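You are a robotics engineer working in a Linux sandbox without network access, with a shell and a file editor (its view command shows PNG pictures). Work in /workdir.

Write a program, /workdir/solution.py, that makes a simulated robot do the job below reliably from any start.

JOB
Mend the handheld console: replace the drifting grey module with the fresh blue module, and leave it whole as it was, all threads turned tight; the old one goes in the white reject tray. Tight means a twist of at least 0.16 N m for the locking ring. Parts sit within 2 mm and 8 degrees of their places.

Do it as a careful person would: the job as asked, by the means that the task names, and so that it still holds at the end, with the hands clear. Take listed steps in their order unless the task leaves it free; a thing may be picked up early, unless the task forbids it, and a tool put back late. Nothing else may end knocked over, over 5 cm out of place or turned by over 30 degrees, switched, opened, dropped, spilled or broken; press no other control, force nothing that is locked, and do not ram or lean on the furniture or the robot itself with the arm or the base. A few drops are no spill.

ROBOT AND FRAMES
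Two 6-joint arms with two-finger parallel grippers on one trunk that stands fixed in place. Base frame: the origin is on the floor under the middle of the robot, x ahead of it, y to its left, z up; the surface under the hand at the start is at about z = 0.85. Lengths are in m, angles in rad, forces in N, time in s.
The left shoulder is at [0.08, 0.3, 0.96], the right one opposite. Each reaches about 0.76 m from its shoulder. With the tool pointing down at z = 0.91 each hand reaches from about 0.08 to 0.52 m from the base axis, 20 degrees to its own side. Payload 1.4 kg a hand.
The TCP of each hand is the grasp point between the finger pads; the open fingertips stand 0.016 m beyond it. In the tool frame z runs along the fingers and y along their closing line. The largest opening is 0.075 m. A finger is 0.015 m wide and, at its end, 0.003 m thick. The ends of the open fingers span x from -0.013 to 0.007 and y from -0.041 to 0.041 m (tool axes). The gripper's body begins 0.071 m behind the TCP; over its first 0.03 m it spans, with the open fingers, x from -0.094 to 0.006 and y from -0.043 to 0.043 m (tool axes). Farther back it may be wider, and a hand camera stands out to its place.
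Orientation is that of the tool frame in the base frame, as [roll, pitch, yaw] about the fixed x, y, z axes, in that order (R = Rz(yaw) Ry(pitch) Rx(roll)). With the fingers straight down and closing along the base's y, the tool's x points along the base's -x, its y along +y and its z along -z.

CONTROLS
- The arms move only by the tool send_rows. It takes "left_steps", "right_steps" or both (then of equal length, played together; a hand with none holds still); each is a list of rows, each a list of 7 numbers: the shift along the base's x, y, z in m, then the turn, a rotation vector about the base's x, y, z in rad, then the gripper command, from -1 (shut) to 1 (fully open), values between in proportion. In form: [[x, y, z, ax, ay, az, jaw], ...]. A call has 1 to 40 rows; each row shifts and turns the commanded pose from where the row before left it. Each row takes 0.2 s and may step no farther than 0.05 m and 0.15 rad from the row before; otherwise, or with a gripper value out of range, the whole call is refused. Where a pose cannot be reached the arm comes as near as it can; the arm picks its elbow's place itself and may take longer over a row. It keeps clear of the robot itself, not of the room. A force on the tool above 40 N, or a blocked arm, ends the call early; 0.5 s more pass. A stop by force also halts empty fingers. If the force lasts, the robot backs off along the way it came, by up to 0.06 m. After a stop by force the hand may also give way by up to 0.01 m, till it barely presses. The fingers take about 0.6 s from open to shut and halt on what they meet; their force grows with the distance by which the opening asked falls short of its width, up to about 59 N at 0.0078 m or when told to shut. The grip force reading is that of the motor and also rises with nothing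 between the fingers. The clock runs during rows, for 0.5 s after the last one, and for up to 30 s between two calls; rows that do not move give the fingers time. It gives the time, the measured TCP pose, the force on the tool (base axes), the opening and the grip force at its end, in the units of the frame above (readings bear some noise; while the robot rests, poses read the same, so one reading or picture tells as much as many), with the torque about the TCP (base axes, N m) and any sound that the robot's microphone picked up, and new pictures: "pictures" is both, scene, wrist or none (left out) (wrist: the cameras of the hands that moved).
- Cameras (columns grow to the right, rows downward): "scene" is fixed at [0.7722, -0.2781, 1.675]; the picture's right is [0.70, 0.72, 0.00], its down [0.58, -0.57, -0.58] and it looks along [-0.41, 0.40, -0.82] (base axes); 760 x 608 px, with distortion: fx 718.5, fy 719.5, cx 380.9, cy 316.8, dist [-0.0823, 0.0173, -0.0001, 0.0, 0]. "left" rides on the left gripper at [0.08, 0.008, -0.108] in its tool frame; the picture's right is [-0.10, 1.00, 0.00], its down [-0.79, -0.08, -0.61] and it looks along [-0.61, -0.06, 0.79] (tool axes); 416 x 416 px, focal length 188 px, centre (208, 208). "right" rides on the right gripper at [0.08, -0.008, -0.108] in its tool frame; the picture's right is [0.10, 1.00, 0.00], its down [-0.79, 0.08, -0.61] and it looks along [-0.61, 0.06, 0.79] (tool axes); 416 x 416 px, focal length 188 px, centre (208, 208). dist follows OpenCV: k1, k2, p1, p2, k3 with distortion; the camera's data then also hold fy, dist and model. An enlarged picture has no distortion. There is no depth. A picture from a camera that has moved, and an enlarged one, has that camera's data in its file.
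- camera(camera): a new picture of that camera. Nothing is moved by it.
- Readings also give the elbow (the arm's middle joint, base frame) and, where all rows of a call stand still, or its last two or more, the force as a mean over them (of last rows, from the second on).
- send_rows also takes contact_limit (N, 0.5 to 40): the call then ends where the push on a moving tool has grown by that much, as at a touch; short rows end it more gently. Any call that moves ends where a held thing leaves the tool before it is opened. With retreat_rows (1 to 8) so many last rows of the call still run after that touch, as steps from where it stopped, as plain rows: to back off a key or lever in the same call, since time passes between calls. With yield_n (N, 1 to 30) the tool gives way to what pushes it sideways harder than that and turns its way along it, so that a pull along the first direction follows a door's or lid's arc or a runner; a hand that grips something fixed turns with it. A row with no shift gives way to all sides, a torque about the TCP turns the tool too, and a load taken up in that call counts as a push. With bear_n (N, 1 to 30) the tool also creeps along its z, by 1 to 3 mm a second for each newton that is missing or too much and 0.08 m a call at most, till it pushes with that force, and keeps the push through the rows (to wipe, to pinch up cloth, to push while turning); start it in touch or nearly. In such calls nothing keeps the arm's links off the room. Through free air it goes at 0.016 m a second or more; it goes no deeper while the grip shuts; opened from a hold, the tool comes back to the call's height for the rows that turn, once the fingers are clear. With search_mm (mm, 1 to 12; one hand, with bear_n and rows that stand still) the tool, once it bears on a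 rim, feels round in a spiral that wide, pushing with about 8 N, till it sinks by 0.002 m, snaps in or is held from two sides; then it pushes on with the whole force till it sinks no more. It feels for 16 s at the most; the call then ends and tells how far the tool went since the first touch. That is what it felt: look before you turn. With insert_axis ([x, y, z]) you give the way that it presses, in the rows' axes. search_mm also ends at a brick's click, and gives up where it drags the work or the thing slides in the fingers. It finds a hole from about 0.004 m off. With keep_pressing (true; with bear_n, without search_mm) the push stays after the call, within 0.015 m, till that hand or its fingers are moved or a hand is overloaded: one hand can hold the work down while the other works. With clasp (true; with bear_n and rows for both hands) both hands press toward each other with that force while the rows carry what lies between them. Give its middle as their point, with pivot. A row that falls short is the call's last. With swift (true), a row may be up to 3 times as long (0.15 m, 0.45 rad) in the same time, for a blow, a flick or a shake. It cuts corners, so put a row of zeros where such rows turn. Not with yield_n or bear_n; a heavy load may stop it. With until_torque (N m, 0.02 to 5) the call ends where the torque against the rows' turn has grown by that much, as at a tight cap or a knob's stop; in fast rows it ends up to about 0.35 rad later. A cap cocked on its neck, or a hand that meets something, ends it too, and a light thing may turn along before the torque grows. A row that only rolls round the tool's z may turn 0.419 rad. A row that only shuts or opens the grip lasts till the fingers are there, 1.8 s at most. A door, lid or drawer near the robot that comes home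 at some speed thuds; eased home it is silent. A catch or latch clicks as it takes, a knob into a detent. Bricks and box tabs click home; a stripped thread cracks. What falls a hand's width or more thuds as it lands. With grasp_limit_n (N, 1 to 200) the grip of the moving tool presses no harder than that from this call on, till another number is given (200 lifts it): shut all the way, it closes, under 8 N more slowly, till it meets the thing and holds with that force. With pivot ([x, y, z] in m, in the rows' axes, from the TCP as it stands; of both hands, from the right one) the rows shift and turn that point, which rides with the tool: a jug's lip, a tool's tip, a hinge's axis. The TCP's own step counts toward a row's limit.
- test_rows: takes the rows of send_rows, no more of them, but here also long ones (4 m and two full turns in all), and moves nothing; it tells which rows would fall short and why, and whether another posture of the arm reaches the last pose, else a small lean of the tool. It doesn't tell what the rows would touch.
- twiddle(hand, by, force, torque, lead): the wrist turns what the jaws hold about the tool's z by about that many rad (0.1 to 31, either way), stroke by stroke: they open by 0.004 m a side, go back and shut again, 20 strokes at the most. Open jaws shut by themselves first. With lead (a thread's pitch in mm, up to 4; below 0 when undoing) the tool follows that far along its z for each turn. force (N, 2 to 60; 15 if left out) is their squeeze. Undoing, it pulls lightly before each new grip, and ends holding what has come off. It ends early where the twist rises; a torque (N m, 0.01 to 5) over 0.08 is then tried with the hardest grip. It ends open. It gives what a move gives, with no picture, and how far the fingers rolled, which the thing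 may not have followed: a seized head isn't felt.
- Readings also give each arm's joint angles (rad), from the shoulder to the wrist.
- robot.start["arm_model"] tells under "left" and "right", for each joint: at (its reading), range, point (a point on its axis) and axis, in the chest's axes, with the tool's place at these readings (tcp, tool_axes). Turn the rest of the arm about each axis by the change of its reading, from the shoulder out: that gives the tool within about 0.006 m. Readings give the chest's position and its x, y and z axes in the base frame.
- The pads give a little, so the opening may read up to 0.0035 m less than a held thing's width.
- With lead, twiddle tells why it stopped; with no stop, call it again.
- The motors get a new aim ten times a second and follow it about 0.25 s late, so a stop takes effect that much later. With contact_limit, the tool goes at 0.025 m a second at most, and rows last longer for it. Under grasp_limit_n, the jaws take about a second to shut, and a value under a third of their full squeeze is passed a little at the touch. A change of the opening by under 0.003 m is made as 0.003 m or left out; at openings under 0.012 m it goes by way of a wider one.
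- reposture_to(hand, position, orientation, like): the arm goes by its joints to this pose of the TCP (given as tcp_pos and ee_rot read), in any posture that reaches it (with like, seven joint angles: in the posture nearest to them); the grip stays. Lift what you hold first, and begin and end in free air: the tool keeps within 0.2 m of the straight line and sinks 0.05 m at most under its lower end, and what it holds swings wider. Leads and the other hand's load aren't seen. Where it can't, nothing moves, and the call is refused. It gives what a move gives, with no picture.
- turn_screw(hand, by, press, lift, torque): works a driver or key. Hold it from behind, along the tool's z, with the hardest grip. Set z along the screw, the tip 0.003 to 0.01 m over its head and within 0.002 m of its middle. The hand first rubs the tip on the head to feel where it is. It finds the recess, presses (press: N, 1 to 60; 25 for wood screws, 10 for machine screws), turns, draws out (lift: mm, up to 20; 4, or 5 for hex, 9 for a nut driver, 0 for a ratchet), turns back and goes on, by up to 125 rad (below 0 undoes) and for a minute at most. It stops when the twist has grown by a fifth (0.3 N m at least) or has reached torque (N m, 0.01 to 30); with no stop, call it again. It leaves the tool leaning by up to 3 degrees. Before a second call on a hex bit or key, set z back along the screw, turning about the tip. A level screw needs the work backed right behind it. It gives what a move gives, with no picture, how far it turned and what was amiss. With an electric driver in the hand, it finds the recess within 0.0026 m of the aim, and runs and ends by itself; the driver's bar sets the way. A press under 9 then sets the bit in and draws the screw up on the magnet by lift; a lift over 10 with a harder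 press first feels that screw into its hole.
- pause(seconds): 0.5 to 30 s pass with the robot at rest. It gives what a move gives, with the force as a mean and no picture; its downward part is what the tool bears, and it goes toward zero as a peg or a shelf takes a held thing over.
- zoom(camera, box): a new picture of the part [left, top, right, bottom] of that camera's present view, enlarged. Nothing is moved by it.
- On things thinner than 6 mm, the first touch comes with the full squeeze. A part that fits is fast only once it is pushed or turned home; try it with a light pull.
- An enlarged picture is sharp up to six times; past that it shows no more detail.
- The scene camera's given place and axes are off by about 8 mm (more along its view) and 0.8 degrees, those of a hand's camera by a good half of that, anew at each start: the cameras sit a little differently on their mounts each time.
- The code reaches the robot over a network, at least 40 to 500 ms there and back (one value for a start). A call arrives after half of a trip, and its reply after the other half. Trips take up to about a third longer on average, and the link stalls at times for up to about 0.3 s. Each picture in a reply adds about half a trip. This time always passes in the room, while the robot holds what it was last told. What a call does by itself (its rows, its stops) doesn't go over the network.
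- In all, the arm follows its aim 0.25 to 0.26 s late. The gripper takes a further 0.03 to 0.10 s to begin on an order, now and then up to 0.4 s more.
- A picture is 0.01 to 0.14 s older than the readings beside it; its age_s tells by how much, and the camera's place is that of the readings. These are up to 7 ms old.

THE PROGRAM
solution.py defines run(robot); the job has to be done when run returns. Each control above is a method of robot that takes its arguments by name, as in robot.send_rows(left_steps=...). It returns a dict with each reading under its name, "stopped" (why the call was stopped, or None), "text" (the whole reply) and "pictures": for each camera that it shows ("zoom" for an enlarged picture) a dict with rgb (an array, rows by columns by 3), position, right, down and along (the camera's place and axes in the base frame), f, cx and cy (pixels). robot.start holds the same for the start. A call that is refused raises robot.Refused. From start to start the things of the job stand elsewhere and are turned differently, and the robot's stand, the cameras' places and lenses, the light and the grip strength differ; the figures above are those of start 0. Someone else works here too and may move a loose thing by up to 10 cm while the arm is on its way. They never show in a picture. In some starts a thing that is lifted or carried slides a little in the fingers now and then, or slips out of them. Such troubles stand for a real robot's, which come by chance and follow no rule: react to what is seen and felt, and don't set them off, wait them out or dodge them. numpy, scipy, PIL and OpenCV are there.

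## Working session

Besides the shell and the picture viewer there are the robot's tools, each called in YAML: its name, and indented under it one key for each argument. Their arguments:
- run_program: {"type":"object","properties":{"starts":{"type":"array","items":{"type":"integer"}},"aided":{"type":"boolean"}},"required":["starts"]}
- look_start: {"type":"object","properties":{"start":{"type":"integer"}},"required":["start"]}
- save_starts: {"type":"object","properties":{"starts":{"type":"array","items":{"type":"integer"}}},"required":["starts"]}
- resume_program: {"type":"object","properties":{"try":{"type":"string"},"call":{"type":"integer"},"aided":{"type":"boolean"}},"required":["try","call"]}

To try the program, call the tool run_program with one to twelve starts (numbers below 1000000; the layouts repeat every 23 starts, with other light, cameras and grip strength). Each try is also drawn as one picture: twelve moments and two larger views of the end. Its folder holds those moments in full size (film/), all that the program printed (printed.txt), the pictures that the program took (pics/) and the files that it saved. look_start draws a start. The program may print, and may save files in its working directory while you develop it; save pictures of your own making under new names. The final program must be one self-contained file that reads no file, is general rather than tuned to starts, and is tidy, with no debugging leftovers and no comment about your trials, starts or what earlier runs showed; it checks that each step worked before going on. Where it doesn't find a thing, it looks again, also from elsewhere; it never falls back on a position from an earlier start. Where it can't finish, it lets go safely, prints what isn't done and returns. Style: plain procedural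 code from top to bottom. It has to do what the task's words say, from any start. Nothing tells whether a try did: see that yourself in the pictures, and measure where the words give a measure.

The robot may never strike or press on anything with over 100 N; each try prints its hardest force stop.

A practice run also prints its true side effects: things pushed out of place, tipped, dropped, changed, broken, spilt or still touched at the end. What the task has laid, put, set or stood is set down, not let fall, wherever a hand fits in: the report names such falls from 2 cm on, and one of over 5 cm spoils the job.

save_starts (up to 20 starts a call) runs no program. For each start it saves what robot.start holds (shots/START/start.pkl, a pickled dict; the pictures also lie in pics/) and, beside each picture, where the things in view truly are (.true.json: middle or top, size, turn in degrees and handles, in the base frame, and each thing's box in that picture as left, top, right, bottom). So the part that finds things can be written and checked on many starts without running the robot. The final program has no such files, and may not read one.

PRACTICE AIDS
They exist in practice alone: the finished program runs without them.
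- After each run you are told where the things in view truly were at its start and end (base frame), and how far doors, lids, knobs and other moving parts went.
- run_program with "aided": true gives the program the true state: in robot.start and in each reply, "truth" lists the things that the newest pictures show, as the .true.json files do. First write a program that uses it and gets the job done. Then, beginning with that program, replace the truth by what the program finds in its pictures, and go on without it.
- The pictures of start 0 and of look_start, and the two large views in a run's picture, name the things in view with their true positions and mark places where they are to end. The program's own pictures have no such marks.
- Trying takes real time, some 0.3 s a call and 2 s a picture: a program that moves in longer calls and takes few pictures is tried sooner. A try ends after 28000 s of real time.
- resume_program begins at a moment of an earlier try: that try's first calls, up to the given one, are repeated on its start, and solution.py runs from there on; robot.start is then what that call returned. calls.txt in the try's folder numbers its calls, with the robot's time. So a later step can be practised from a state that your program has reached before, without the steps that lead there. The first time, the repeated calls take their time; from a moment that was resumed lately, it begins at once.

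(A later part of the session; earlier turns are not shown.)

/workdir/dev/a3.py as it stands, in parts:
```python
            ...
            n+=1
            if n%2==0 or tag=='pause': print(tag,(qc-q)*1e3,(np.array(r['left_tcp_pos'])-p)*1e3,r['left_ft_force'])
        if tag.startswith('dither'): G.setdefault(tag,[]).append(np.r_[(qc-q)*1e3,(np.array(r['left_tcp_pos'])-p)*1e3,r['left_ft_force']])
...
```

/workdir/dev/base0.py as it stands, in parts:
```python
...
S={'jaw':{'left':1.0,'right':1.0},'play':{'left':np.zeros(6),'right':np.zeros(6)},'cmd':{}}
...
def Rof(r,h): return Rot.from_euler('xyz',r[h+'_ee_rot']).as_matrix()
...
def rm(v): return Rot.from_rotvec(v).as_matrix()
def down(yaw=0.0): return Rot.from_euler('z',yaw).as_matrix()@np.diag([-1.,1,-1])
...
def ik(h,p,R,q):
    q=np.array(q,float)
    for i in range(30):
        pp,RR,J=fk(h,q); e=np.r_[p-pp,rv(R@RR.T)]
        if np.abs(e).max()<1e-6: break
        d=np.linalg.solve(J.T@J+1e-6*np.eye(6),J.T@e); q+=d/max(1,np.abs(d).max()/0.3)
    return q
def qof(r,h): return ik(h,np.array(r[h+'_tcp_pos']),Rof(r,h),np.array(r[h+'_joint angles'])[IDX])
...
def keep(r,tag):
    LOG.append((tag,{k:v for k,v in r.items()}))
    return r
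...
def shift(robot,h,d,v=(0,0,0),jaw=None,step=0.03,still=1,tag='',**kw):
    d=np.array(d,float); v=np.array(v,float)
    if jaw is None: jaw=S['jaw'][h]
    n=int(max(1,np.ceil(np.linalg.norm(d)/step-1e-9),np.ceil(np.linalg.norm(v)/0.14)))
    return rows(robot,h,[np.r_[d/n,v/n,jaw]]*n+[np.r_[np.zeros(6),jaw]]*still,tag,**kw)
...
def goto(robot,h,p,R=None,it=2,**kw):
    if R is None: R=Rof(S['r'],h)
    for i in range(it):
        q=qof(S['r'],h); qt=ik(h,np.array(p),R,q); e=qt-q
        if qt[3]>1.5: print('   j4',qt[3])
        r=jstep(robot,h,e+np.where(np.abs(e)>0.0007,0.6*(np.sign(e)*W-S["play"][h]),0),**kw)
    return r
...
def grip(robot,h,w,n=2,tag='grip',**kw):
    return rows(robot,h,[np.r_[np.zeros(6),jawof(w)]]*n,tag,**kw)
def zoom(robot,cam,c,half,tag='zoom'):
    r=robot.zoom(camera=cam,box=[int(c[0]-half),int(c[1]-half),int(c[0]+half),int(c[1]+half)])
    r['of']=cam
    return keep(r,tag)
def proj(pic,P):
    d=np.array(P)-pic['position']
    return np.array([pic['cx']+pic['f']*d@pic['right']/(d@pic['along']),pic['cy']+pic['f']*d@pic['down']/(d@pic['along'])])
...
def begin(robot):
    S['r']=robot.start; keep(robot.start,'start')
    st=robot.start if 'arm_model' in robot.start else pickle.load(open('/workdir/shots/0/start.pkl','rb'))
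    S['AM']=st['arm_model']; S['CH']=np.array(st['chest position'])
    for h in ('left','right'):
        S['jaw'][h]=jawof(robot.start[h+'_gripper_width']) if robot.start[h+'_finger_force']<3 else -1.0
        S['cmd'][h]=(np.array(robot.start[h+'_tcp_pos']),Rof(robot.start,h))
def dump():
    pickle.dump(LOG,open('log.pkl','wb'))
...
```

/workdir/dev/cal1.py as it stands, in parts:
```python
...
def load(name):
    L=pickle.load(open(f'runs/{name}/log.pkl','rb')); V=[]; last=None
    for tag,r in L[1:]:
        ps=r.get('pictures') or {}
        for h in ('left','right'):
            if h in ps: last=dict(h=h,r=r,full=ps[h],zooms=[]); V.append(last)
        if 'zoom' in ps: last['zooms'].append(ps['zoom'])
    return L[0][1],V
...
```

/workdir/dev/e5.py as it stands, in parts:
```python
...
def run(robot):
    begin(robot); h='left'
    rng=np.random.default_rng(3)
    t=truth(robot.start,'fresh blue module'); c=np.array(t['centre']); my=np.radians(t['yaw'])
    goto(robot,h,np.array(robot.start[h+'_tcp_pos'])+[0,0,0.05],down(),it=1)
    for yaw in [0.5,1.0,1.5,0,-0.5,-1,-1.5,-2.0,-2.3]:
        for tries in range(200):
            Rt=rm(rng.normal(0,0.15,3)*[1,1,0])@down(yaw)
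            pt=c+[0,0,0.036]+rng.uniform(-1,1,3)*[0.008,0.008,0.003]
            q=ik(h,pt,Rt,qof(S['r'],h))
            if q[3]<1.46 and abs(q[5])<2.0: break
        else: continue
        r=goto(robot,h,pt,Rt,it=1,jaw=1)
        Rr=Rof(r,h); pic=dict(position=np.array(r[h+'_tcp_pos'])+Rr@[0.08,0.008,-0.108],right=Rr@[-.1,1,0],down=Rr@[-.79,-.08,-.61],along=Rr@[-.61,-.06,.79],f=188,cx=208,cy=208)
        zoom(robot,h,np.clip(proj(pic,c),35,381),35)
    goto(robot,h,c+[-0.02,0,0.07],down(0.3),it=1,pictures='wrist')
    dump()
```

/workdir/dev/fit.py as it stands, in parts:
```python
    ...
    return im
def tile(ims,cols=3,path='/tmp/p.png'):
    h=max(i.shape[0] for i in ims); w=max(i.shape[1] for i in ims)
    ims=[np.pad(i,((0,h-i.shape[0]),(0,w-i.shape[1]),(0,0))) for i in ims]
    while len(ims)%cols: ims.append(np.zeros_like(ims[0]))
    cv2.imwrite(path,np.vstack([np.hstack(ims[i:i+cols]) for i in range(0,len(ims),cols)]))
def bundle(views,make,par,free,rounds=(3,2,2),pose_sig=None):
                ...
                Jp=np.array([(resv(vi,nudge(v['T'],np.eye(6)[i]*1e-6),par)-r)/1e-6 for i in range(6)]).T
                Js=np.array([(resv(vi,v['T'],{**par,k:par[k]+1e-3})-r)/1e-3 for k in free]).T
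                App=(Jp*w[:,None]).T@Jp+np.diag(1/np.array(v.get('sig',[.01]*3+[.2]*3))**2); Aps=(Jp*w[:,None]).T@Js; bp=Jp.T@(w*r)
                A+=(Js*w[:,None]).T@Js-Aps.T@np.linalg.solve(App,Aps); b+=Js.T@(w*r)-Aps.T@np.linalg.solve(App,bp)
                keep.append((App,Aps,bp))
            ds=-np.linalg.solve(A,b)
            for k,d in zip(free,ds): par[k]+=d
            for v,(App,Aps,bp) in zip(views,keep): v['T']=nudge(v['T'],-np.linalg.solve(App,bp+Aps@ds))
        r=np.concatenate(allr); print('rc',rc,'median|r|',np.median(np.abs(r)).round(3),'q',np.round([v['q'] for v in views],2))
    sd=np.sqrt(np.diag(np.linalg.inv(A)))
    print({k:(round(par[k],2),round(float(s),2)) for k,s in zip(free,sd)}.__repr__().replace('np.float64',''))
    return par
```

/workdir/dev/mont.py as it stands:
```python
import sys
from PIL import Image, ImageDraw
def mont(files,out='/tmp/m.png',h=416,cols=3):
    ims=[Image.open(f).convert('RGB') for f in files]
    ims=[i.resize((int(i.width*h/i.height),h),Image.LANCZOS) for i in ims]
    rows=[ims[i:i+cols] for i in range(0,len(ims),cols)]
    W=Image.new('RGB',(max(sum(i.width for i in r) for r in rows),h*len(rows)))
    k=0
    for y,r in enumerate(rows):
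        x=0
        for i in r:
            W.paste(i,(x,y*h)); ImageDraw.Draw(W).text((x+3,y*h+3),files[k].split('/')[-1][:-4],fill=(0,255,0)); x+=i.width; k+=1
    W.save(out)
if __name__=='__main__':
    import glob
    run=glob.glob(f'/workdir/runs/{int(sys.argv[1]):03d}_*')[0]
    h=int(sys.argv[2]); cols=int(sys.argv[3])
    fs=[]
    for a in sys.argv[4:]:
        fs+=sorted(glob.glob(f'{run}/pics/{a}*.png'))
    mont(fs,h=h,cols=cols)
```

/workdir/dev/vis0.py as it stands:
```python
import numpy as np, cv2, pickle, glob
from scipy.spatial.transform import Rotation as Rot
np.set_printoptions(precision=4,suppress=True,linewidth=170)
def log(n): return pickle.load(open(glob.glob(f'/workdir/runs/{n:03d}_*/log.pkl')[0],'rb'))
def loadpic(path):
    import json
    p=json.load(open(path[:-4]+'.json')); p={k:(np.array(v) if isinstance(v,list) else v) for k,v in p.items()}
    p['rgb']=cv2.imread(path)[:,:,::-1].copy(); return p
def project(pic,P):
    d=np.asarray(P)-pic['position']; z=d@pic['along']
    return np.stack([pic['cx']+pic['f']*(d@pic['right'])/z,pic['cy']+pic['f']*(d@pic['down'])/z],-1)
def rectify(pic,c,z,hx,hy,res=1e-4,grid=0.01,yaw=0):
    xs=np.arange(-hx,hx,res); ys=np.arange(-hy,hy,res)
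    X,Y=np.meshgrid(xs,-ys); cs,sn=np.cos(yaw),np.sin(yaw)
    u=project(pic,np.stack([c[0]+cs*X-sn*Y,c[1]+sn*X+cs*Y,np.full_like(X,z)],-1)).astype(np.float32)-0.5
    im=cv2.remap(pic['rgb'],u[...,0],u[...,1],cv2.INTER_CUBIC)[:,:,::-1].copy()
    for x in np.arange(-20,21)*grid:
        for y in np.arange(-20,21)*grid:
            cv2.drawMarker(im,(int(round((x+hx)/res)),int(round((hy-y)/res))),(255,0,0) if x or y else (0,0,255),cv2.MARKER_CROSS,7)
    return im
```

View /tmp/m.png

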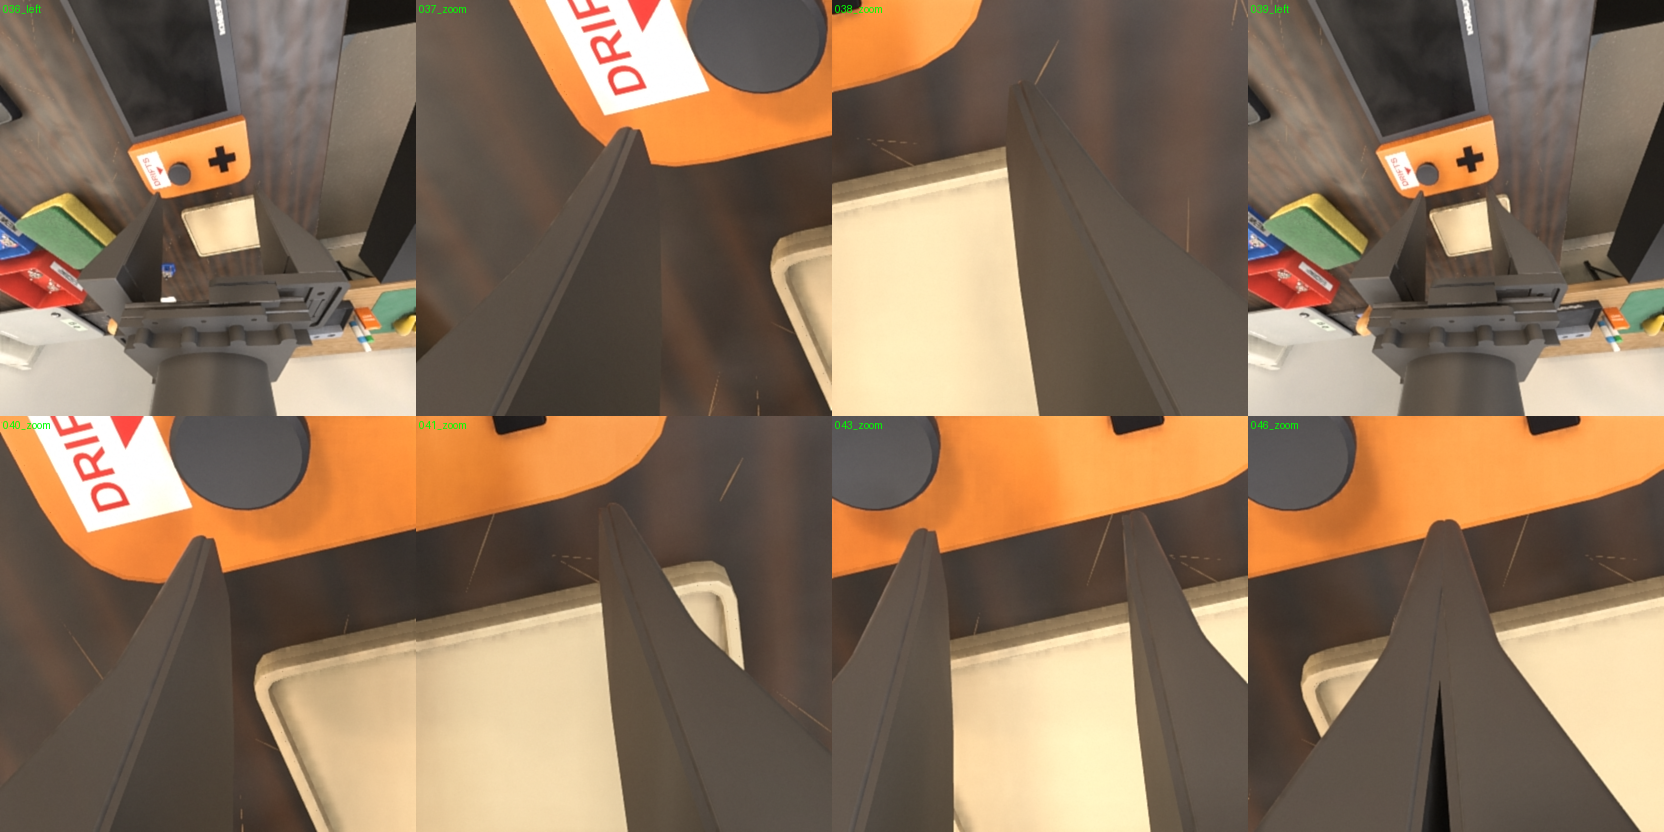

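```bash
mkdir -p /workdir/dev/src; cd /workdir; cat > dev/src/10_geom.py <<'E'
import cv2
import numpy as np
from scipy.ndimage import map_coordinates
from scipy.optimize import least_squares
from scipy.spatial import ConvexHull
from scipy.spatial.transform import Rotation

MM = 0.001
DEG = np.pi / 180
UP = np.array([0.0, 0.0, 1.0])
inv = np.linalg.inv
norm = np.linalg.norm


# ---------------------------------------------------------------- poses (4 x 4 matrices)

def rotmat(vector):
    return Rotation.from_rotvec(vector).as_matrix()


def rotvec(matrix):
    return Rotation.from_matrix(matrix[:3, :3]).as_rotvec()


def frame(place=(0, 0, 0), turn=(0, 0, 0)):
    pose = np.eye(4)
    pose[:3, :3] = turn if np.ndim(turn) == 2 else rotmat(turn)
    pose[:3, 3] = place
    return pose


def apply(pose, points):
    return np.asarray(points) @ pose[:3, :3].T + pose[:3, 3]


def nudge(pose, step):
    """The pose shifted by step[:3] and turned about its own origin by step[3:], in outer axes."""
    return frame(pose[:3, 3] + step[:3], rotmat(step[3:]) @ pose[:3, :3])


def gap(pose, goal):
    """The step that nudges pose onto goal."""
    return np.r_[goal[:3, 3] - pose[:3, 3], rotvec(goal[:3, :3] @ pose[:3, :3].T)]


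def shifted(pose, shift):
    return frame(pose[:3, 3] + shift, pose[:3, :3])


def wrap(angle):
    return (angle + np.pi) % (2 * np.pi) - np.pi


def yaw_of(pose):
    return np.arctan2(pose[1, 0] - pose[0, 1], pose[0, 0] + pose[1, 1])


def tilt_of(pose):
    return np.arccos(np.clip(pose[2, 2], -1, 1))


def upright(pose, z=None):
    return frame([pose[0, 3], pose[1, 3], pose[2, 3] if z is None else z], UP * yaw_of(pose))


E
cat > dev/src/20_solids.py <<'E'
# ---------------------------------------------------------------- shapes: convex solids, in mm

def rect(x0, x1, y0, y1):
    return [(x0, y0), (x1, y0), (x1, y1), (x0, y1)]


def circle(radius, x=0.0, y=0.0, count=36):
    angles = np.arange(count) * 2 * np.pi / count
    return np.c_[x + radius * np.cos(angles), y + radius * np.sin(angles)]


def grip_outline(x, half, y0, y1, radius):
    """The outline of the console's grip: square on the screen's side, rounded on the other."""
    angles = np.linspace(0, np.pi / 2, 6)
    arc = np.c_[half - radius + radius * np.cos(angles), y1 - radius + radius * np.sin(angles)]
    return np.vstack([[(-half, y0), (half, y0)], arc, arc[::-1] * [-1, 1]]) + [x, 0]


def hull(colour, points):
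    points = np.asarray(points, float) * MM
    planes = np.unique(ConvexHull(points).equations.round(7), axis=0)
    return {"colour": colour, "points": points, "planes": planes}


def solid(colour, *levels):
    """The hull of outlines, each followed by the heights at which it lies."""
    return hull(colour, [(x, y, z) for outline, *heights in levels for z in heights for x, y in outline])


def placed(pose, shape, colour=None):
    result = []
    for piece in shape:
        normals = piece["planes"][:, :3] @ pose[:3, :3].T
        result.append({"colour": colour or piece["colour"], "points": apply(pose, piece["points"]),
                       "planes": np.c_[normals, piece["planes"][:, 3] - normals @ pose[:3, 3]]})
    return result


E
cat > dev/src/30_fit.py <<'E'
# ---------------------------------------------------------------- fitting shapes to pictures

def colour_map(picture, colour):
    """How much each pixel looks like the colour: about 1 for yes and 0 for no."""
    if colour not in picture:
        red, green, blue = np.moveaxis(picture["smooth"], 2, 0)
        total = red + green + blue + 40
        if colour == "orange":
            value = (red - blue) / total * 3.2 - 0.25
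        elif colour == "gold":
            value = (np.minimum(red, 1.3 * green) - blue) / total * 3.0 - 0.2
        elif colour == "green":
            value = (green - np.maximum(red, 0.8 * blue)) / total * 5.0
        elif colour == "blue":
            value = (blue - np.maximum(red, 0.8 * green)) / total * 4.0
        elif colour == "white":
            value = np.minimum(blue, red) / 170
        else:
            value = np.zeros_like(red)
        picture[colour] = np.clip(value, -0.1, 1.2)
    return picture[colour]


def project(picture, points):
    local = apply(inv(picture["pose"]), points)
    return local[..., :2] / np.maximum(local[..., 2:], 0.01) * picture["f"] + picture["centre"]


def rays(picture, pixels):
    """Directions through pixels, scaled to unit depth."""
    flat = (np.asarray(pixels) - picture["centre"]) / picture["f"]
    return np.concatenate([flat, np.ones_like(flat[..., :1])], -1) @ picture["pose"][:3, :3].T


def on_level(picture, pixel, z):
    ray = rays(picture, pixel)
    return picture["pose"][:3, 3] + ray * (z - picture["pose"][2, 3]) / min(ray[2], -1e-3)


def first_hit(picture, pixels, scene):
    """For each pixel, the number of the nearest solid (-1 for none) and its depth."""
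    origin, directions = picture["pose"][:3, 3], rays(picture, pixels)
    which, depth = np.full(len(pixels), -1), np.full(len(pixels), np.inf)
    for number, piece in enumerate(scene):
        rate = directions @ piece["planes"][:, :3].T + 1e-12
        reach = -(piece["planes"][:, :3] @ origin + piece["planes"][:, 3]) / rate
        enter, leave = np.where(rate < 0, reach, 0).max(1), np.where(rate > 0, reach, np.inf).min(1)
        hit = (enter < leave) & (enter > 0) & (enter < depth)
        which[hit], depth[hit] = number, enter[hit]
    return which, depth


def outline_samples(picture, piece):
    """Evenly spaced places on a solid's outline: the two corners, the share between them, pixel and normal."""
    corners = project(picture, piece["points"])
    first = cv2.convexHull(corners.astype(np.float32), returnPoints=False)[:, 0]
    second = np.roll(first, -1)
    sides = corners[second] - corners[first]
    lengths = norm(sides, axis=1) + 1e-9
    ends = np.r_[0, np.cumsum(lengths)]
    at = np.arange(2.0, ends[-1], max(4.0, ends[-1] / 400))
    side = np.searchsorted(ends, at, "right") - 1
    share = (at - ends[side]) / lengths[side]
    pixels = corners[first[side]] + sides[side] * share[:, None]
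    normals = sides[side][:, ::-1] * [1, -1] / lengths[side, None]
    depth = np.maximum(apply(inv(picture["pose"]), piece["points"])[:, 2], 0.01)
    near, far = depth[first[side]], depth[second[side]]
    share = share * near / (share * near + (1 - share) * far)
    inside = ((pixels > 3) & (pixels < np.array(picture["smooth"].shape[1::-1]) - 3)).all(1)
    inside &= np.minimum(near, far) > 0.01
    return first[side][inside], second[side][inside], share[inside], pixels[inside], normals[inside]


def sample(image, pixels):
    return map_coordinates(image, [pixels[..., 1] - 0.5, pixels[..., 0] - 0.5], order=1, mode="nearest")


def nearest_edge(picture, pixels, normals, inner, outer, reach):
    """Along each normal, the offset and the strength of the best step from colour inner to colour outer."""
    offsets = np.arange(-np.ceil(reach) - 3, np.ceil(reach) + 3.1, 0.5)
    along = normals[:, ::-1] * [-1, 1]
    grid = (pixels[:, None, None] + offsets[:, None, None] * normals[:, None, None]
            + np.array([-1.5, 0, 1.5])[:, None] * along[:, None, None])
    rgb = np.stack([sample(picture["smooth"][..., c], grid).mean(2) for c in range(3)], -1)
    if inner in HUES or outer in HUES:
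        profile = sample(colour_map(picture, inner) - colour_map(picture, outer), grid).mean(2)
        step = profile[:, 3:-7] - profile[:, 7:-3]
    else:
        step = norm(rgb[:, 3:-7] - rgb[:, 7:-3], axis=2) / (rgb[:, 5:-5].mean(2) + 40)
    peak = (step[:, 1:-1] >= step[:, :-2]) & (step[:, 1:-1] > step[:, 2:])
    worth = peak * np.clip(step[:, 1:-1], 0, 0.4) * np.exp(-0.7 * (offsets[6:-6] / reach) ** 2)
    rows, best = np.arange(len(pixels)), worth.argmax(1)
    window = rgb[rows[:, None], best[:, None] + np.arange(1, 12)]
    change = window[:, 0] - window[:, -1]
    share = np.einsum("nkc,nc->nk", window - window[:, -1:], change) / ((change ** 2).sum(1)[:, None] + 1e-6)
    offset = offsets[best + 6] + np.clip(0.5 * np.clip(share, 0, 1).sum(1) - 2.75, -1.5, 1.5)
    return offset, np.where(worth.max(1) > 0, step[rows, best + 1], 0)


def find_edges(picture, pose, shape, others, reach):
    """Measure the visible outlines of the shape's solids. Each row of the result holds: solid, two corners,
    share, the pixel found (2), the normal (2) and how far it can be trusted."""
    scene = placed(pose, shape) + list(others)
    colours = np.array([piece["colour"] for piece in scene] + ["plain"])
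    found = [np.zeros((0, 9))]
    for number, piece in enumerate(scene[:len(shape)]):
        if piece["colour"] == "mask":
            continue
        first, second, share, pixels, normals = outline_samples(picture, piece)
        points = piece["points"][first] * (1 - share[:, None]) + piece["points"][second] * share[:, None]
        depth = apply(inv(picture["pose"]), points)[:, 2]
        front, _ = first_hit(picture, pixels - 1.5 * normals, scene)
        behind, behind_depth = first_hit(picture, pixels + 1.5 * normals, scene)
        seen = (front == number) & (behind_depth > depth - 0.5 * MM - 4 * depth / picture["f"])
        for outer in set(colours[behind[seen]]) - {piece["colour"], "mask"}:
            if piece["colour"] == "metal" and outer not in HUES:
                continue
            use = seen & (colours[behind] == outer)
            offset, strength = nearest_edge(picture, pixels[use], normals[use], piece["colour"], outer, reach)
            found.append(np.c_[np.full(use.sum(), number), first[use], second[use], share[use],
                               pixels[use] + offset[:, None] * normals[use], normals[use],
                               np.clip((strength - 0.04) / 0.1, 0, 1)])
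    return np.vstack(found)


def edge_points(shape, edges):
    start = np.cumsum([0] + [len(piece["points"]) for piece in shape])[edges[:, 0].astype(int)]
    points = np.vstack([piece["points"] for piece in shape])
    return (points[start + edges[:, 1].astype(int)] * (1 - edges[:, 3:4])
            + points[start + edges[:, 2].astype(int)] * edges[:, 3:4])


def fit(pictures, shape, guess, spread, others=(), reach=4 * MM, prior=None):
    """Refine a pose, known to within spread (three shifts, three turns), until the shape's outlines lie on the
    pictures' edges. Gives the pose, the share of the outline that matches and the information matrix."""
    pose, prior = guess, guess if prior is None else prior
    stiffness = np.diag(1 / np.asarray(spread, float) ** 2)
    scales = [p["f"] / norm(guess[:3, 3] - p["pose"][:3, 3]) for p in pictures]
    for stage in (1, 0.7, 0.45, 0.25, 0.12, 0, 0):
        widths = [max(stage * reach * scale, 2.0) for scale in scales]
        edges = [find_edges(p, pose, shape, others, width) for p, width in zip(pictures, widths)]
        if sum(map(len, edges)) < 12:
            return guess, 0.0, np.zeros((6, 6))
        for strictness in (0.7, 0.5, 0.35):
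            information, pull, matches = np.zeros((6, 6)), np.zeros(6), []
            for picture, rows, width in zip(pictures, edges, widths):
                points = apply(pose, edge_points(shape, rows))
                local = apply(inv(picture["pose"]), points)
                normals = rows[:, 6:8]
                miss = ((rows[:, 4:6] - project(picture, points)) * normals).sum(1)
                slope = np.c_[normals, -(local[:, :2] * normals).sum(1) / local[:, 2]] * picture["f"] / local[:, 2:]
                slope = slope @ picture["pose"][:3, :3].T
                slope = np.c_[slope, np.cross(points - pose[:3, 3], slope)]
                soft = max(strictness * width, 1.0)
                weight = rows[:, 8] / (1 + (miss / soft) ** 2) ** 2 / (2 * soft) ** 2
                information += (slope.T * weight) @ slope
                pull += slope.T @ (weight * miss)
                matches.append((rows[:, 8] > 0.3) & (np.abs(miss) < 1.5))
            pose = nudge(pose, np.linalg.solve(information + stiffness, pull + stiffness @ gap(pose, prior)))
    return pose, np.concatenate(matches).mean(), information


E
cat > dev/lab.py <<'E'
import pickle,glob,sys
for f in ('10_geom','20_solids','30_fit'): exec(open(f'/workdir/dev/src/{f}.py').read())
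HUES=('orange','gold','green','blue','white')
np.set_printoptions(precision=4,suppress=True,linewidth=190)
def prep(p,pose=None):
    u,_,vt=np.linalg.svd(np.c_[p['right'],p['down'],p['along']])
    return dict(rgb=p['rgb'],smooth=cv2.GaussianBlur(p['rgb'].astype(np.float32),(0,0),0.7),pose=frame(p['position'],u@vt) if pose is None else pose,f=p['f'],centre=np.array([p['cx'],p['cy']]))
def loadlog(name): return pickle.load(open(f'/workdir/runs/{name}/log.pkl','rb'))
def zooms(name):
    out=[]; last=None
    for tag,r in loadlog(name):
        if 'left_tcp_pos' in r: last=r
        if 'zoom' in (r.get('pictures') or {}) and tag!='start': p=prep(r['pictures']['zoom']); p['r']=last; p['of']=r.get('of'); out.append(p)
    return out
def draw(pic,T,shape,others=(),scale=1,reach=3,im=None):
    if im is None: im=cv2.resize(pic['rgb'][:,:,::-1],None,fx=scale,fy=scale,interpolation=cv2.INTER_CUBIC)
    e=find_edges(pic,T,shape,others,reach)
    if len(e)==0: return im
    m=project(pic,apply(T,edge_points(shape,e)))
    for a,row in zip(m,e):
        ok=row[8]>0.3 and abs((row[4:6]-a)@row[6:8])<1.5
        cv2.circle(im,tuple(np.round(a*scale*16-8).astype(int).tolist()),14,(0,255,0) if ok else (255,0,255),-1,cv2.LINE_AA,4)
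    return im
def tile(ims,cols=4,path='/tmp/p.png'):
    h=max(i.shape[0] for i in ims); w=max(i.shape[1] for i in ims)
    ims=[np.pad(i,((0,h-i.shape[0]),(0,w-i.shape[1]),(0,0))) for i in ims]
    while len(ims)%cols: ims.append(np.zeros_like(ims[0]))
    cv2.imwrite(path,np.vstack([np.hstack(ims[i:i+cols]) for i in range(0,len(ims),cols)]))
def bundle(views,make,par,free,rounds=(5,3,2,2),sig=[.01]*3+[.05,.05,.2],damp=0.5):
    par=dict(par)
    for rc in rounds:
        E=[]; mk=lambda v,p:make(p,v) if make.__code__.co_argcount==2 else make(p)
        for v in views:
            v.setdefault('T0',v['T']); m=mk(v,par)
            v['T'],v['q'],_=fit(v['pics'],m,v['T'],v.get('sig',sig),v.get('others',()),reach=0.7*MM,prior=v['T0'])
            E.append([(p,find_edges(p,v['T'],m,v.get('others',()),rc)) for p in v['pics']])
        def resv(vi,T,m):
            return np.concatenate([((e[:,4:6]-project(p,apply(T,edge_points(m,e))))*e[:,6:8]).sum(1)*e[:,8] for p,e in E[vi]])
        for it in range(3):
            A=np.eye(len(free))*damp; b=np.zeros(len(free)); keep=[]; allr=[]; cache=None
            for vi,v in enumerate(views):
                if cache is None or make.__code__.co_argcount==2: cache=mk(v,par),[mk(v,{**par,k:par[k]+1e-3}) for k in free]
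                m,ms=cache
                r=resv(vi,v['T'],m); w=1/(1+(r/(rc/2))**2)**2; allr.append(r[r!=0])
                Jp=np.array([(resv(vi,nudge(v['T'],np.eye(6)[i]*1e-6),m)-r)/1e-6 for i in range(6)]).T
                Js=np.array([(resv(vi,v['T'],mm)-r)/1e-3 for mm in ms]).T
                Pr=np.diag(4/np.array(v.get('sig',sig))**2)
                App=(Jp*w[:,None]).T@Jp+Pr; Aps=(Jp*w[:,None]).T@Js; bp=Jp.T@(w*r)-Pr@gap(v['T'],v['T0'])
                A+=(Js*w[:,None]).T@Js-Aps.T@np.linalg.solve(App,Aps); b+=Js.T@(w*r)-Aps.T@np.linalg.solve(App,bp)
                keep.append((App,Aps,bp))
            ds=-np.linalg.solve(A,b)
            for k,d in zip(free,ds): par[k]+=d
            for v,(App,Aps,bp) in zip(views,keep): v['T']=nudge(v['T'],-np.linalg.solve(App,bp+Aps@ds))
        r=np.concatenate(allr); print('rc',rc,'median|r|',np.median(np.abs(r)).round(3),'q',np.percentile([v['q'] for v in views],[0,25,50,100]).round(2))
    sd=np.sqrt(np.diag(np.linalg.inv(A)))
    print(' '.join('%s=%.2f(%.2f)'%(k,par[k],s) for k,s in zip(free,sd)))
    return par
E
cat > dev/cal4.py <<'E'
exec(open('/workdir/dev/lab.py').read())
P0=dict(ox=-12,hx=50,y0=-27,y1=27,r=17.8,zt=20,ch=.85,dx=-38,dy=0,dl=11.3,dw=3.35,dz=21.3,cr=9.9,cz0=27.6,cz1=31,cz2=31.5,cr2=9,lx0=13.6,lx1=31.8,ly0=-21,ly1=13,sr=5,hr=7)
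def cover(p):
    o=grip_outline(p['ox'],p['hx'],p['y0'],p['y1'],p['r']); o2=grip_outline(p['ox'],p['hx']-p['ch'],p['y0']+p['ch'],p['y1']-p['ch'],p['r']-p['ch'])
    dx,dy,dl,dw,zt=p['dx'],p['dy'],p['dl'],p['dw'],p['zt']
    return [solid('orange',(o,0,zt-p['ch']),(o2,zt)),solid('dark',(rect(dx-dl,dx+dl,dy-dw,dy+dw),zt,p['dz'])),solid('dark',(rect(dx-dw,dx+dw,dy-dl,dy+dl),zt,p['dz'])),
      solid('white',(rect(p['lx0'],p['lx1'],p['ly0'],p['ly1']),zt,zt+.05)),solid('dark',(circle(p['cr']),p['cz0'],p['cz1']),(circle(p['cr2']),p['cz2'])),solid('dark',(circle(p['hr']),zt,zt+.05)),solid('dark',(circle(p['sr']),zt,p['cz0']))]
if __name__=='__main__':
    views=[]
    for name in ('014_start0','014_start23','014_start5','014_start16'):
        for pic in zooms(name):
            if pic['of']!='left' or pic['f']>600: continue
            T,q,A=fit([pic],cover(P0),frame([0.432,0.111,0.864]),[.01]*3+[.1]*3,reach=14*MM)
            if q>0.45: views.append(dict(pics=[pic],T=T))
            else: print('lost',name,q)
    par=bundle(views,cover,P0,[k for k in P0 if k not in ('hx','y1')])
    tile([draw(v['pics'][0],v['T'],cover(par)) for v in views[::7][:8]],4)
E
time python3 dev/cal4.py
```

```text
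rc 5 median|r| 0.239 q [0.76 0.83 0.9  0.99]
rc 3 median|r| 0.228 q [0.81 0.95 0.97 1.  ]
rc 2 median|r| 0.207 q [0.81 0.95 0.97 1.  ]
rc 2 median|r| 0.206 q [0.81 0.95 0.97 1.  ]
ox=-11.99(0.03) y0=-26.66(0.01) r=17.59(0.03) zt=20.31(0.05) ch=1.04(0.04) dx=-37.98(0.02) dy=-0.03(0.01) dl=11.58(0.01) dw=3.62(0.01) dz=21.87(0.06) cr=9.85(0.01) cz0=28.15(0.09) cz1=31.42(0.06) cz2=31.50(1.41) cr2=9.00(1.41) lx0=13.77(0.02) lx1=32.07(0.03) ly0=-21.14(0.02) ly1=13.11(0.02) sr=5.00(1.41) hr=7.42(0.02)
real	0m37.064s
user	0m36.321s
sys	0m0.681s
```

```bash
cd /workdir; cat > dev/cal5.py <<'E'
exec(open('/workdir/dev/lab.py').read())
P0=dict(x0=-10.5,x1=10.5,y0=-12,y1=12,cx=6,cy=6,t=3,b=6.5,bz=15,pw=5,pd=9.3,pz=14,pz0=3.5,pr=2.5,sw=4,sy=-11,sz=9,sr=2,st=22,ball=4.5,ks=1.5,kz=12.5,ky=-10.5)
def module(p):
    o=[(p['x0'],p['y0']),(p['x1']-p['cx'],p['y0']),(p['x1'],p['y0']+p['cy']),(p['x1'],p['y1']),(p['x0'],p['y1'])]
    b,w,r=p['b'],p['pw'],p['pr']
    return [solid('blue',(o,0,p['t'])),solid('metal',(rect(-b,b,-b,b),p['t'],p['bz'])),
      solid('blue',(rect(-w,w,b,p['pd']),p['pz0'],p['pz']-r),(rect(r-w,w-r,b,p['pd']),p['pz'])),
      solid('blue',(rect(b,p['pd'],-w,w),p['pz0'],p['pz']-r),(rect(b,p['pd'],r-w,w-r),p['pz'])),
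      solid('metal',(rect(-p['sw'],p['sw'],p['sy'],-b),p['t'],p['sz'])),
      solid('metal',(rect(-p['ks'],p['ks'],p['ky'],-b),p['sz'],p['kz'])),
      solid('dark',(circle(p['sr'],count=16),p['bz'],p['st']-.7),(circle(p['sr']-.7,count=16),p['st']))]
if __name__=='__main__':
    views=[]
    for name,c,yaw in (('017_start5',[0.453,0.316,0.85],-11),('017_start10',[0.448,0.319,0.854],-2)):
        for pic in zooms(name):
            m=colour_map(pic,'blue')>0.4; ys,xs=np.nonzero(m)
            c=on_level(pic,np.array([xs.mean(),ys.mean()]),c[2]+0.004)-[0,0,0.004]
            T,q,A=max((fit([pic],module(P0),frame(c,UP*(yaw+d)*DEG),[.01]*3+[.03,.03,.2],reach=4*MM) for d in (-5,5)),key=lambda x:x[1])
            print(name,round(q,2),T[:3,3],rotvec(T)/DEG)
            if q>0.3: views.append(dict(pics=[pic],T=T,sig=[.01]*3+[.03,.03,.2]))
    par=bundle(views,module,P0,[k for k in P0 if k not in ('y0','y1','ball')],rounds=(8,5,3,3,2,2))
    tile([draw(v['pics'][0],v['T'],module(par)) for v in views[:12]],4)
E
time python3 dev/cal5.py
```

```text
017_start5 0.59 [0.449  0.3202 0.8511] [ -0.4222  -1.1082 -14.1462]
017_start5 0.68 [0.4461 0.3184 0.8538] [ -3.3783  -2.0985 -13.8106]
017_start5 0.8 [0.4468 0.3109 0.856 ] [ -2.199   -1.2027 -13.5702]
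017_start5 0.53 [0.4499 0.3213 0.854 ] [ -2.3024   0.5163 -11.2392]
017_start5 0.72 [0.454  0.3235 0.8517] [ -1.961   -2.4008 -13.5104]
017_start5 0.72 [0.46   0.3208 0.8504] [ -3.0485  -0.1517 -14.2799]
017_start5 0.28 [0.4625 0.32   0.846 ] [ -0.0682  -1.1514 -12.7022]
017_start5 0.48 [0.4642 0.3178 0.8562] [ -0.4667  -1.3255 -14.1049]
017_start10 0.55 [0.4434 0.3151 0.8558] [-1.6678 -0.8772  0.4348]
017_start10 0.79 [0.4449 0.3181 0.858 ] [-3.6225 -3.0059 -2.447 ]
017_start10 0.72 [0.4486 0.3131 0.8588] [-2.1829 -2.4995 -2.7612]
017_start10 0.58 [0.4449 0.3188 0.8521] [-1.3651 -2.1346 -2.7431]
017_start10 0.67 [0.4451 0.3224 0.8518] [-1.5726 -2.1353 -2.3797]
017_start10 0.55 [0.4497 0.3239 0.8519] [-0.7938 -0.9873 -2.368 ]
017_start10 0.33 [0.4526 0.3259 0.8547] [ 0.266  -1.4398 -2.9697]
017_start10 0.25 [0.4534 0.3204 0.8502] [-0.7989  0.5401  6.9657]
rc 8 median|r| 0.645 q [0.36 0.58 0.71 0.81]
rc 5 median|r| 0.5 q [0.4  0.65 0.73 0.89]
rc 3 median|r| 0.37 q [0.39 0.66 0.74 0.91]
rc 3 median|r| 0.354 q [0.37 0.66 0.72 0.9 ]
rc 2 median|r| 0.278 q [0.35 0.66 0.72 0.89]
rc 2 median|r| 0.263 q [0.36 0.63 0.72 0.91]
x0=-10.27(0.02) x1=10.63(0.03) cx=5.90(0.05) cy=6.04(0.06) t=3.57(0.05) b=6.49(0.01) bz=15.25(0.06) pw=4.57(0.04) pd=9.14(0.02) pz=14.70(0.07) pz0=8.92(0.29) pr=2.30(0.06) sw=3.94(0.02) sy=-10.93(0.02) sz=7.30(0.17) sr=1.73(0.01) st=22.75(0.09) ks=1.90(0.16) kz=13.61(0.50) ky=-9.88(0.08)
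real	0m14.479s
user	0m14.317s
sys	0m0.164s
```

View /tmp/p.png

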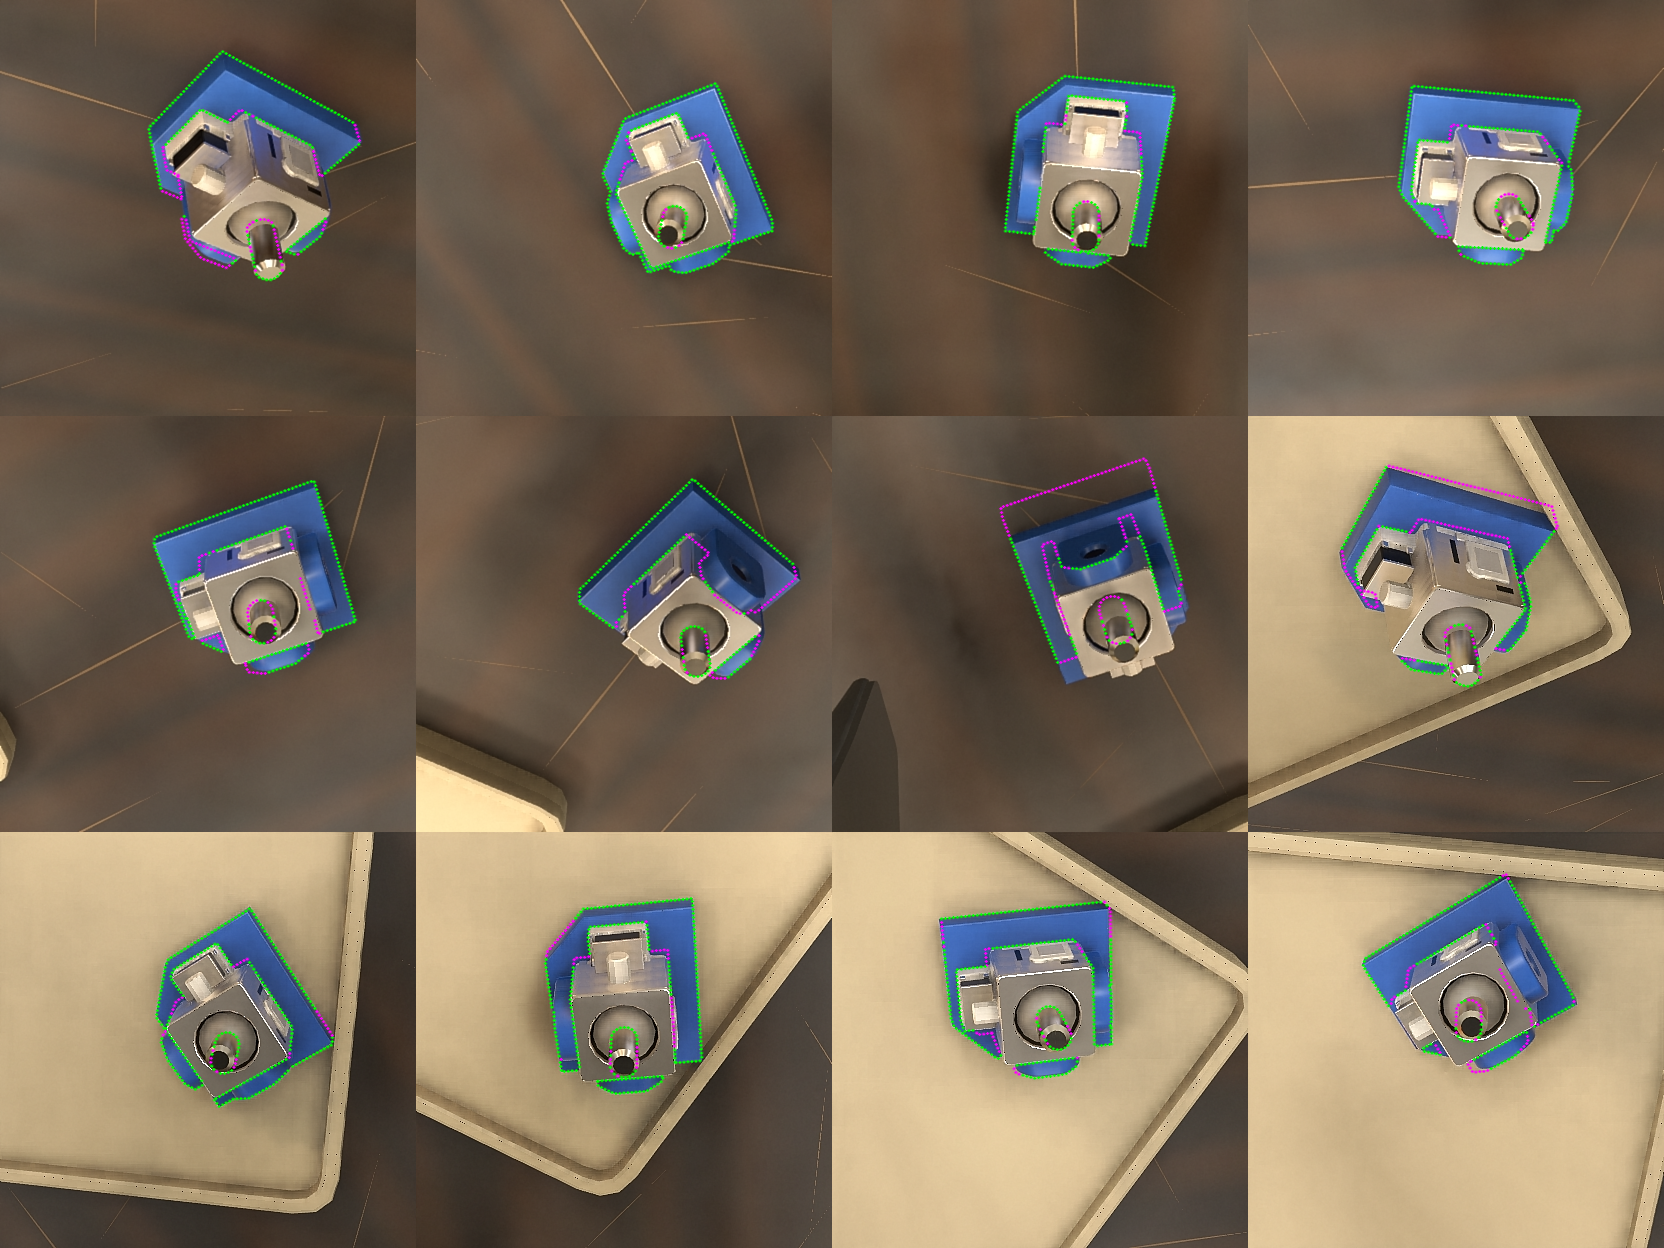

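```bash
cd /workdir
python3 - <<'E'
exec(open('/workdir/dev/lab.py').read())
import vis0 if False else None
E
python3 - <<'E'
import sys; sys.path.insert(0,'dev')
from mont import mont
fs=['runs/009_start0/pics/%s.png'%n for n in ('064_left','065_zoom','066_left','067_zoom')]+['runs/012_start0/pics/%s.png'%n for n in ('212_left','214_left','216_left','210_right')]
mont(fs,h=416,cols=4)
E
```

```text
  File "<stdin>", line 2
    import vis0 if False else None
                ^^
SyntaxError: invalid syntax
```

View /tmp/m.png

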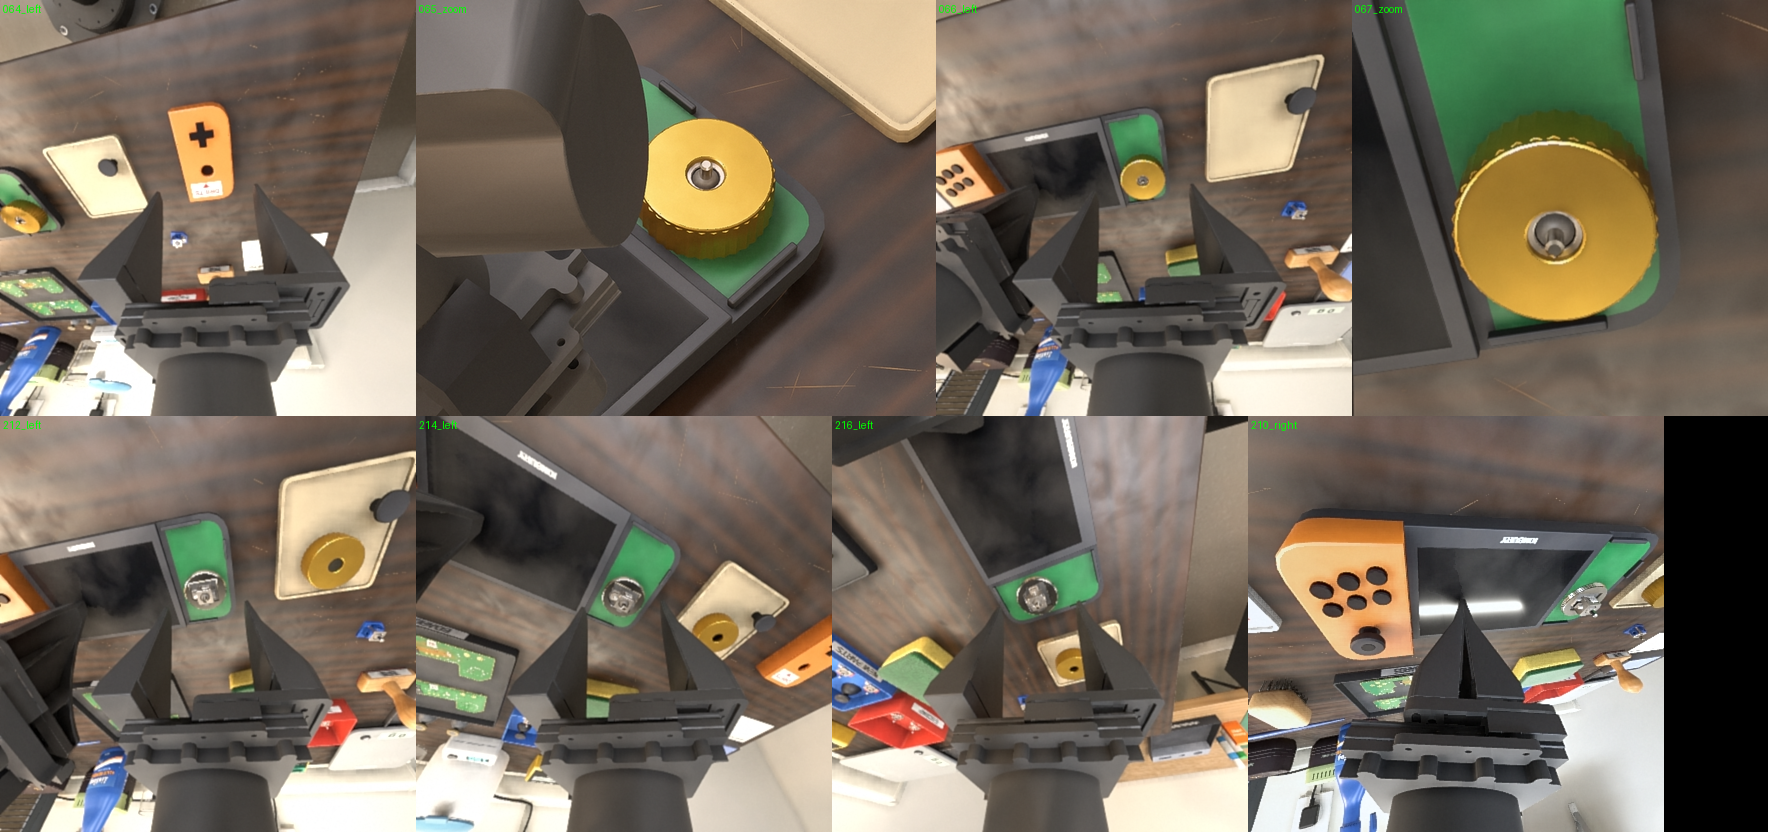

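```bash
cd /workdir; cat > dev/e6.py <<'E'
show=lambda *a,**k:None
def view(robot,h,c,yaw,rng,dz,half,lean=0):
    for tries in range(200):
        Rt=down(yaw)@rm([0,-lean,0])@rm(rng.normal(0,0.1,3)*[1,1,0])
        pt=np.array(c)+[0,0,dz]+rng.uniform(-1,1,3)*[0.008,0.008,0.003]-Rt[:,0]*0.012
        q=ik(h,pt,Rt,qof(S['r'],h))
        if q[3]<1.46 and abs(q[5])<2.0: break
    else: return
    r=goto(robot,h,pt,Rt,it=1)
    Rr=Rof(r,h); pic=dict(position=np.array(r[h+'_tcp_pos'])+Rr@[0.08,0.008,-0.108],right=Rr@[-.1,1,0],down=Rr@[-.79,-.08,-.61],along=Rr@[-.61,-.06,.79],f=188,cx=208,cy=208)
    zoom(robot,h,np.clip(proj(pic,c),half,416-half),half)
def run(robot):
    begin(robot); h='left'; rng=np.random.default_rng(3)
    goto(robot,h,[0.35,0.26,0.93],down(0),it=1); goto(robot,h,[0.35,0.26,0.874],down(0),it=2); grip(robot,h,0.075)
    goto(robot,h,[0.35,0.26,0.93],down(0),it=1)
    shift(robot,'right',[0,0,0.1]); goto(robot,'right',[0.36,-0.3,0.95],down(),it=1)
    for yaw in (0,0.4,0.9,1.4,0.2,-0.4,-0.9,-1.4,-1.9,0): view(robot,h,[0.422,0.111,0.866],yaw,rng,0.045,62,0.15)
    for yaw in (0,0.7,1.4,-0.7): view(robot,h,[0.432,0.111,0.866],yaw,rng,0.035,35,0.2)
    goto(robot,h,[0.43,0.15,0.93],down(0),it=1)
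    for yaw in (0,0.8,1.5,-0.8,-1.6): view(robot,h,[0.426,0.223,0.862],yaw,rng,0.042,40,0.2)
    for yaw in (-1.6,-0.8,0,0.8,1.5): view(robot,h,[0.39,0.25,0.862],yaw,rng,0.045,35,0.2)
    goto(robot,h,[0.398,0.345,0.92],down(1.5),it=1)
    goto(robot,h,[0.398,0.338,0.895],down(1.55),it=2)
    for w in (0.075,0.05,0.025,0.0):
        grip(robot,h,w); zoom(robot,h,(208,205),70 if w>0.06 else 45)
    dump()
E
cat dev/base0.py dev/base1.py dev/e6.py > solution.py
```

```text
(no output)
```

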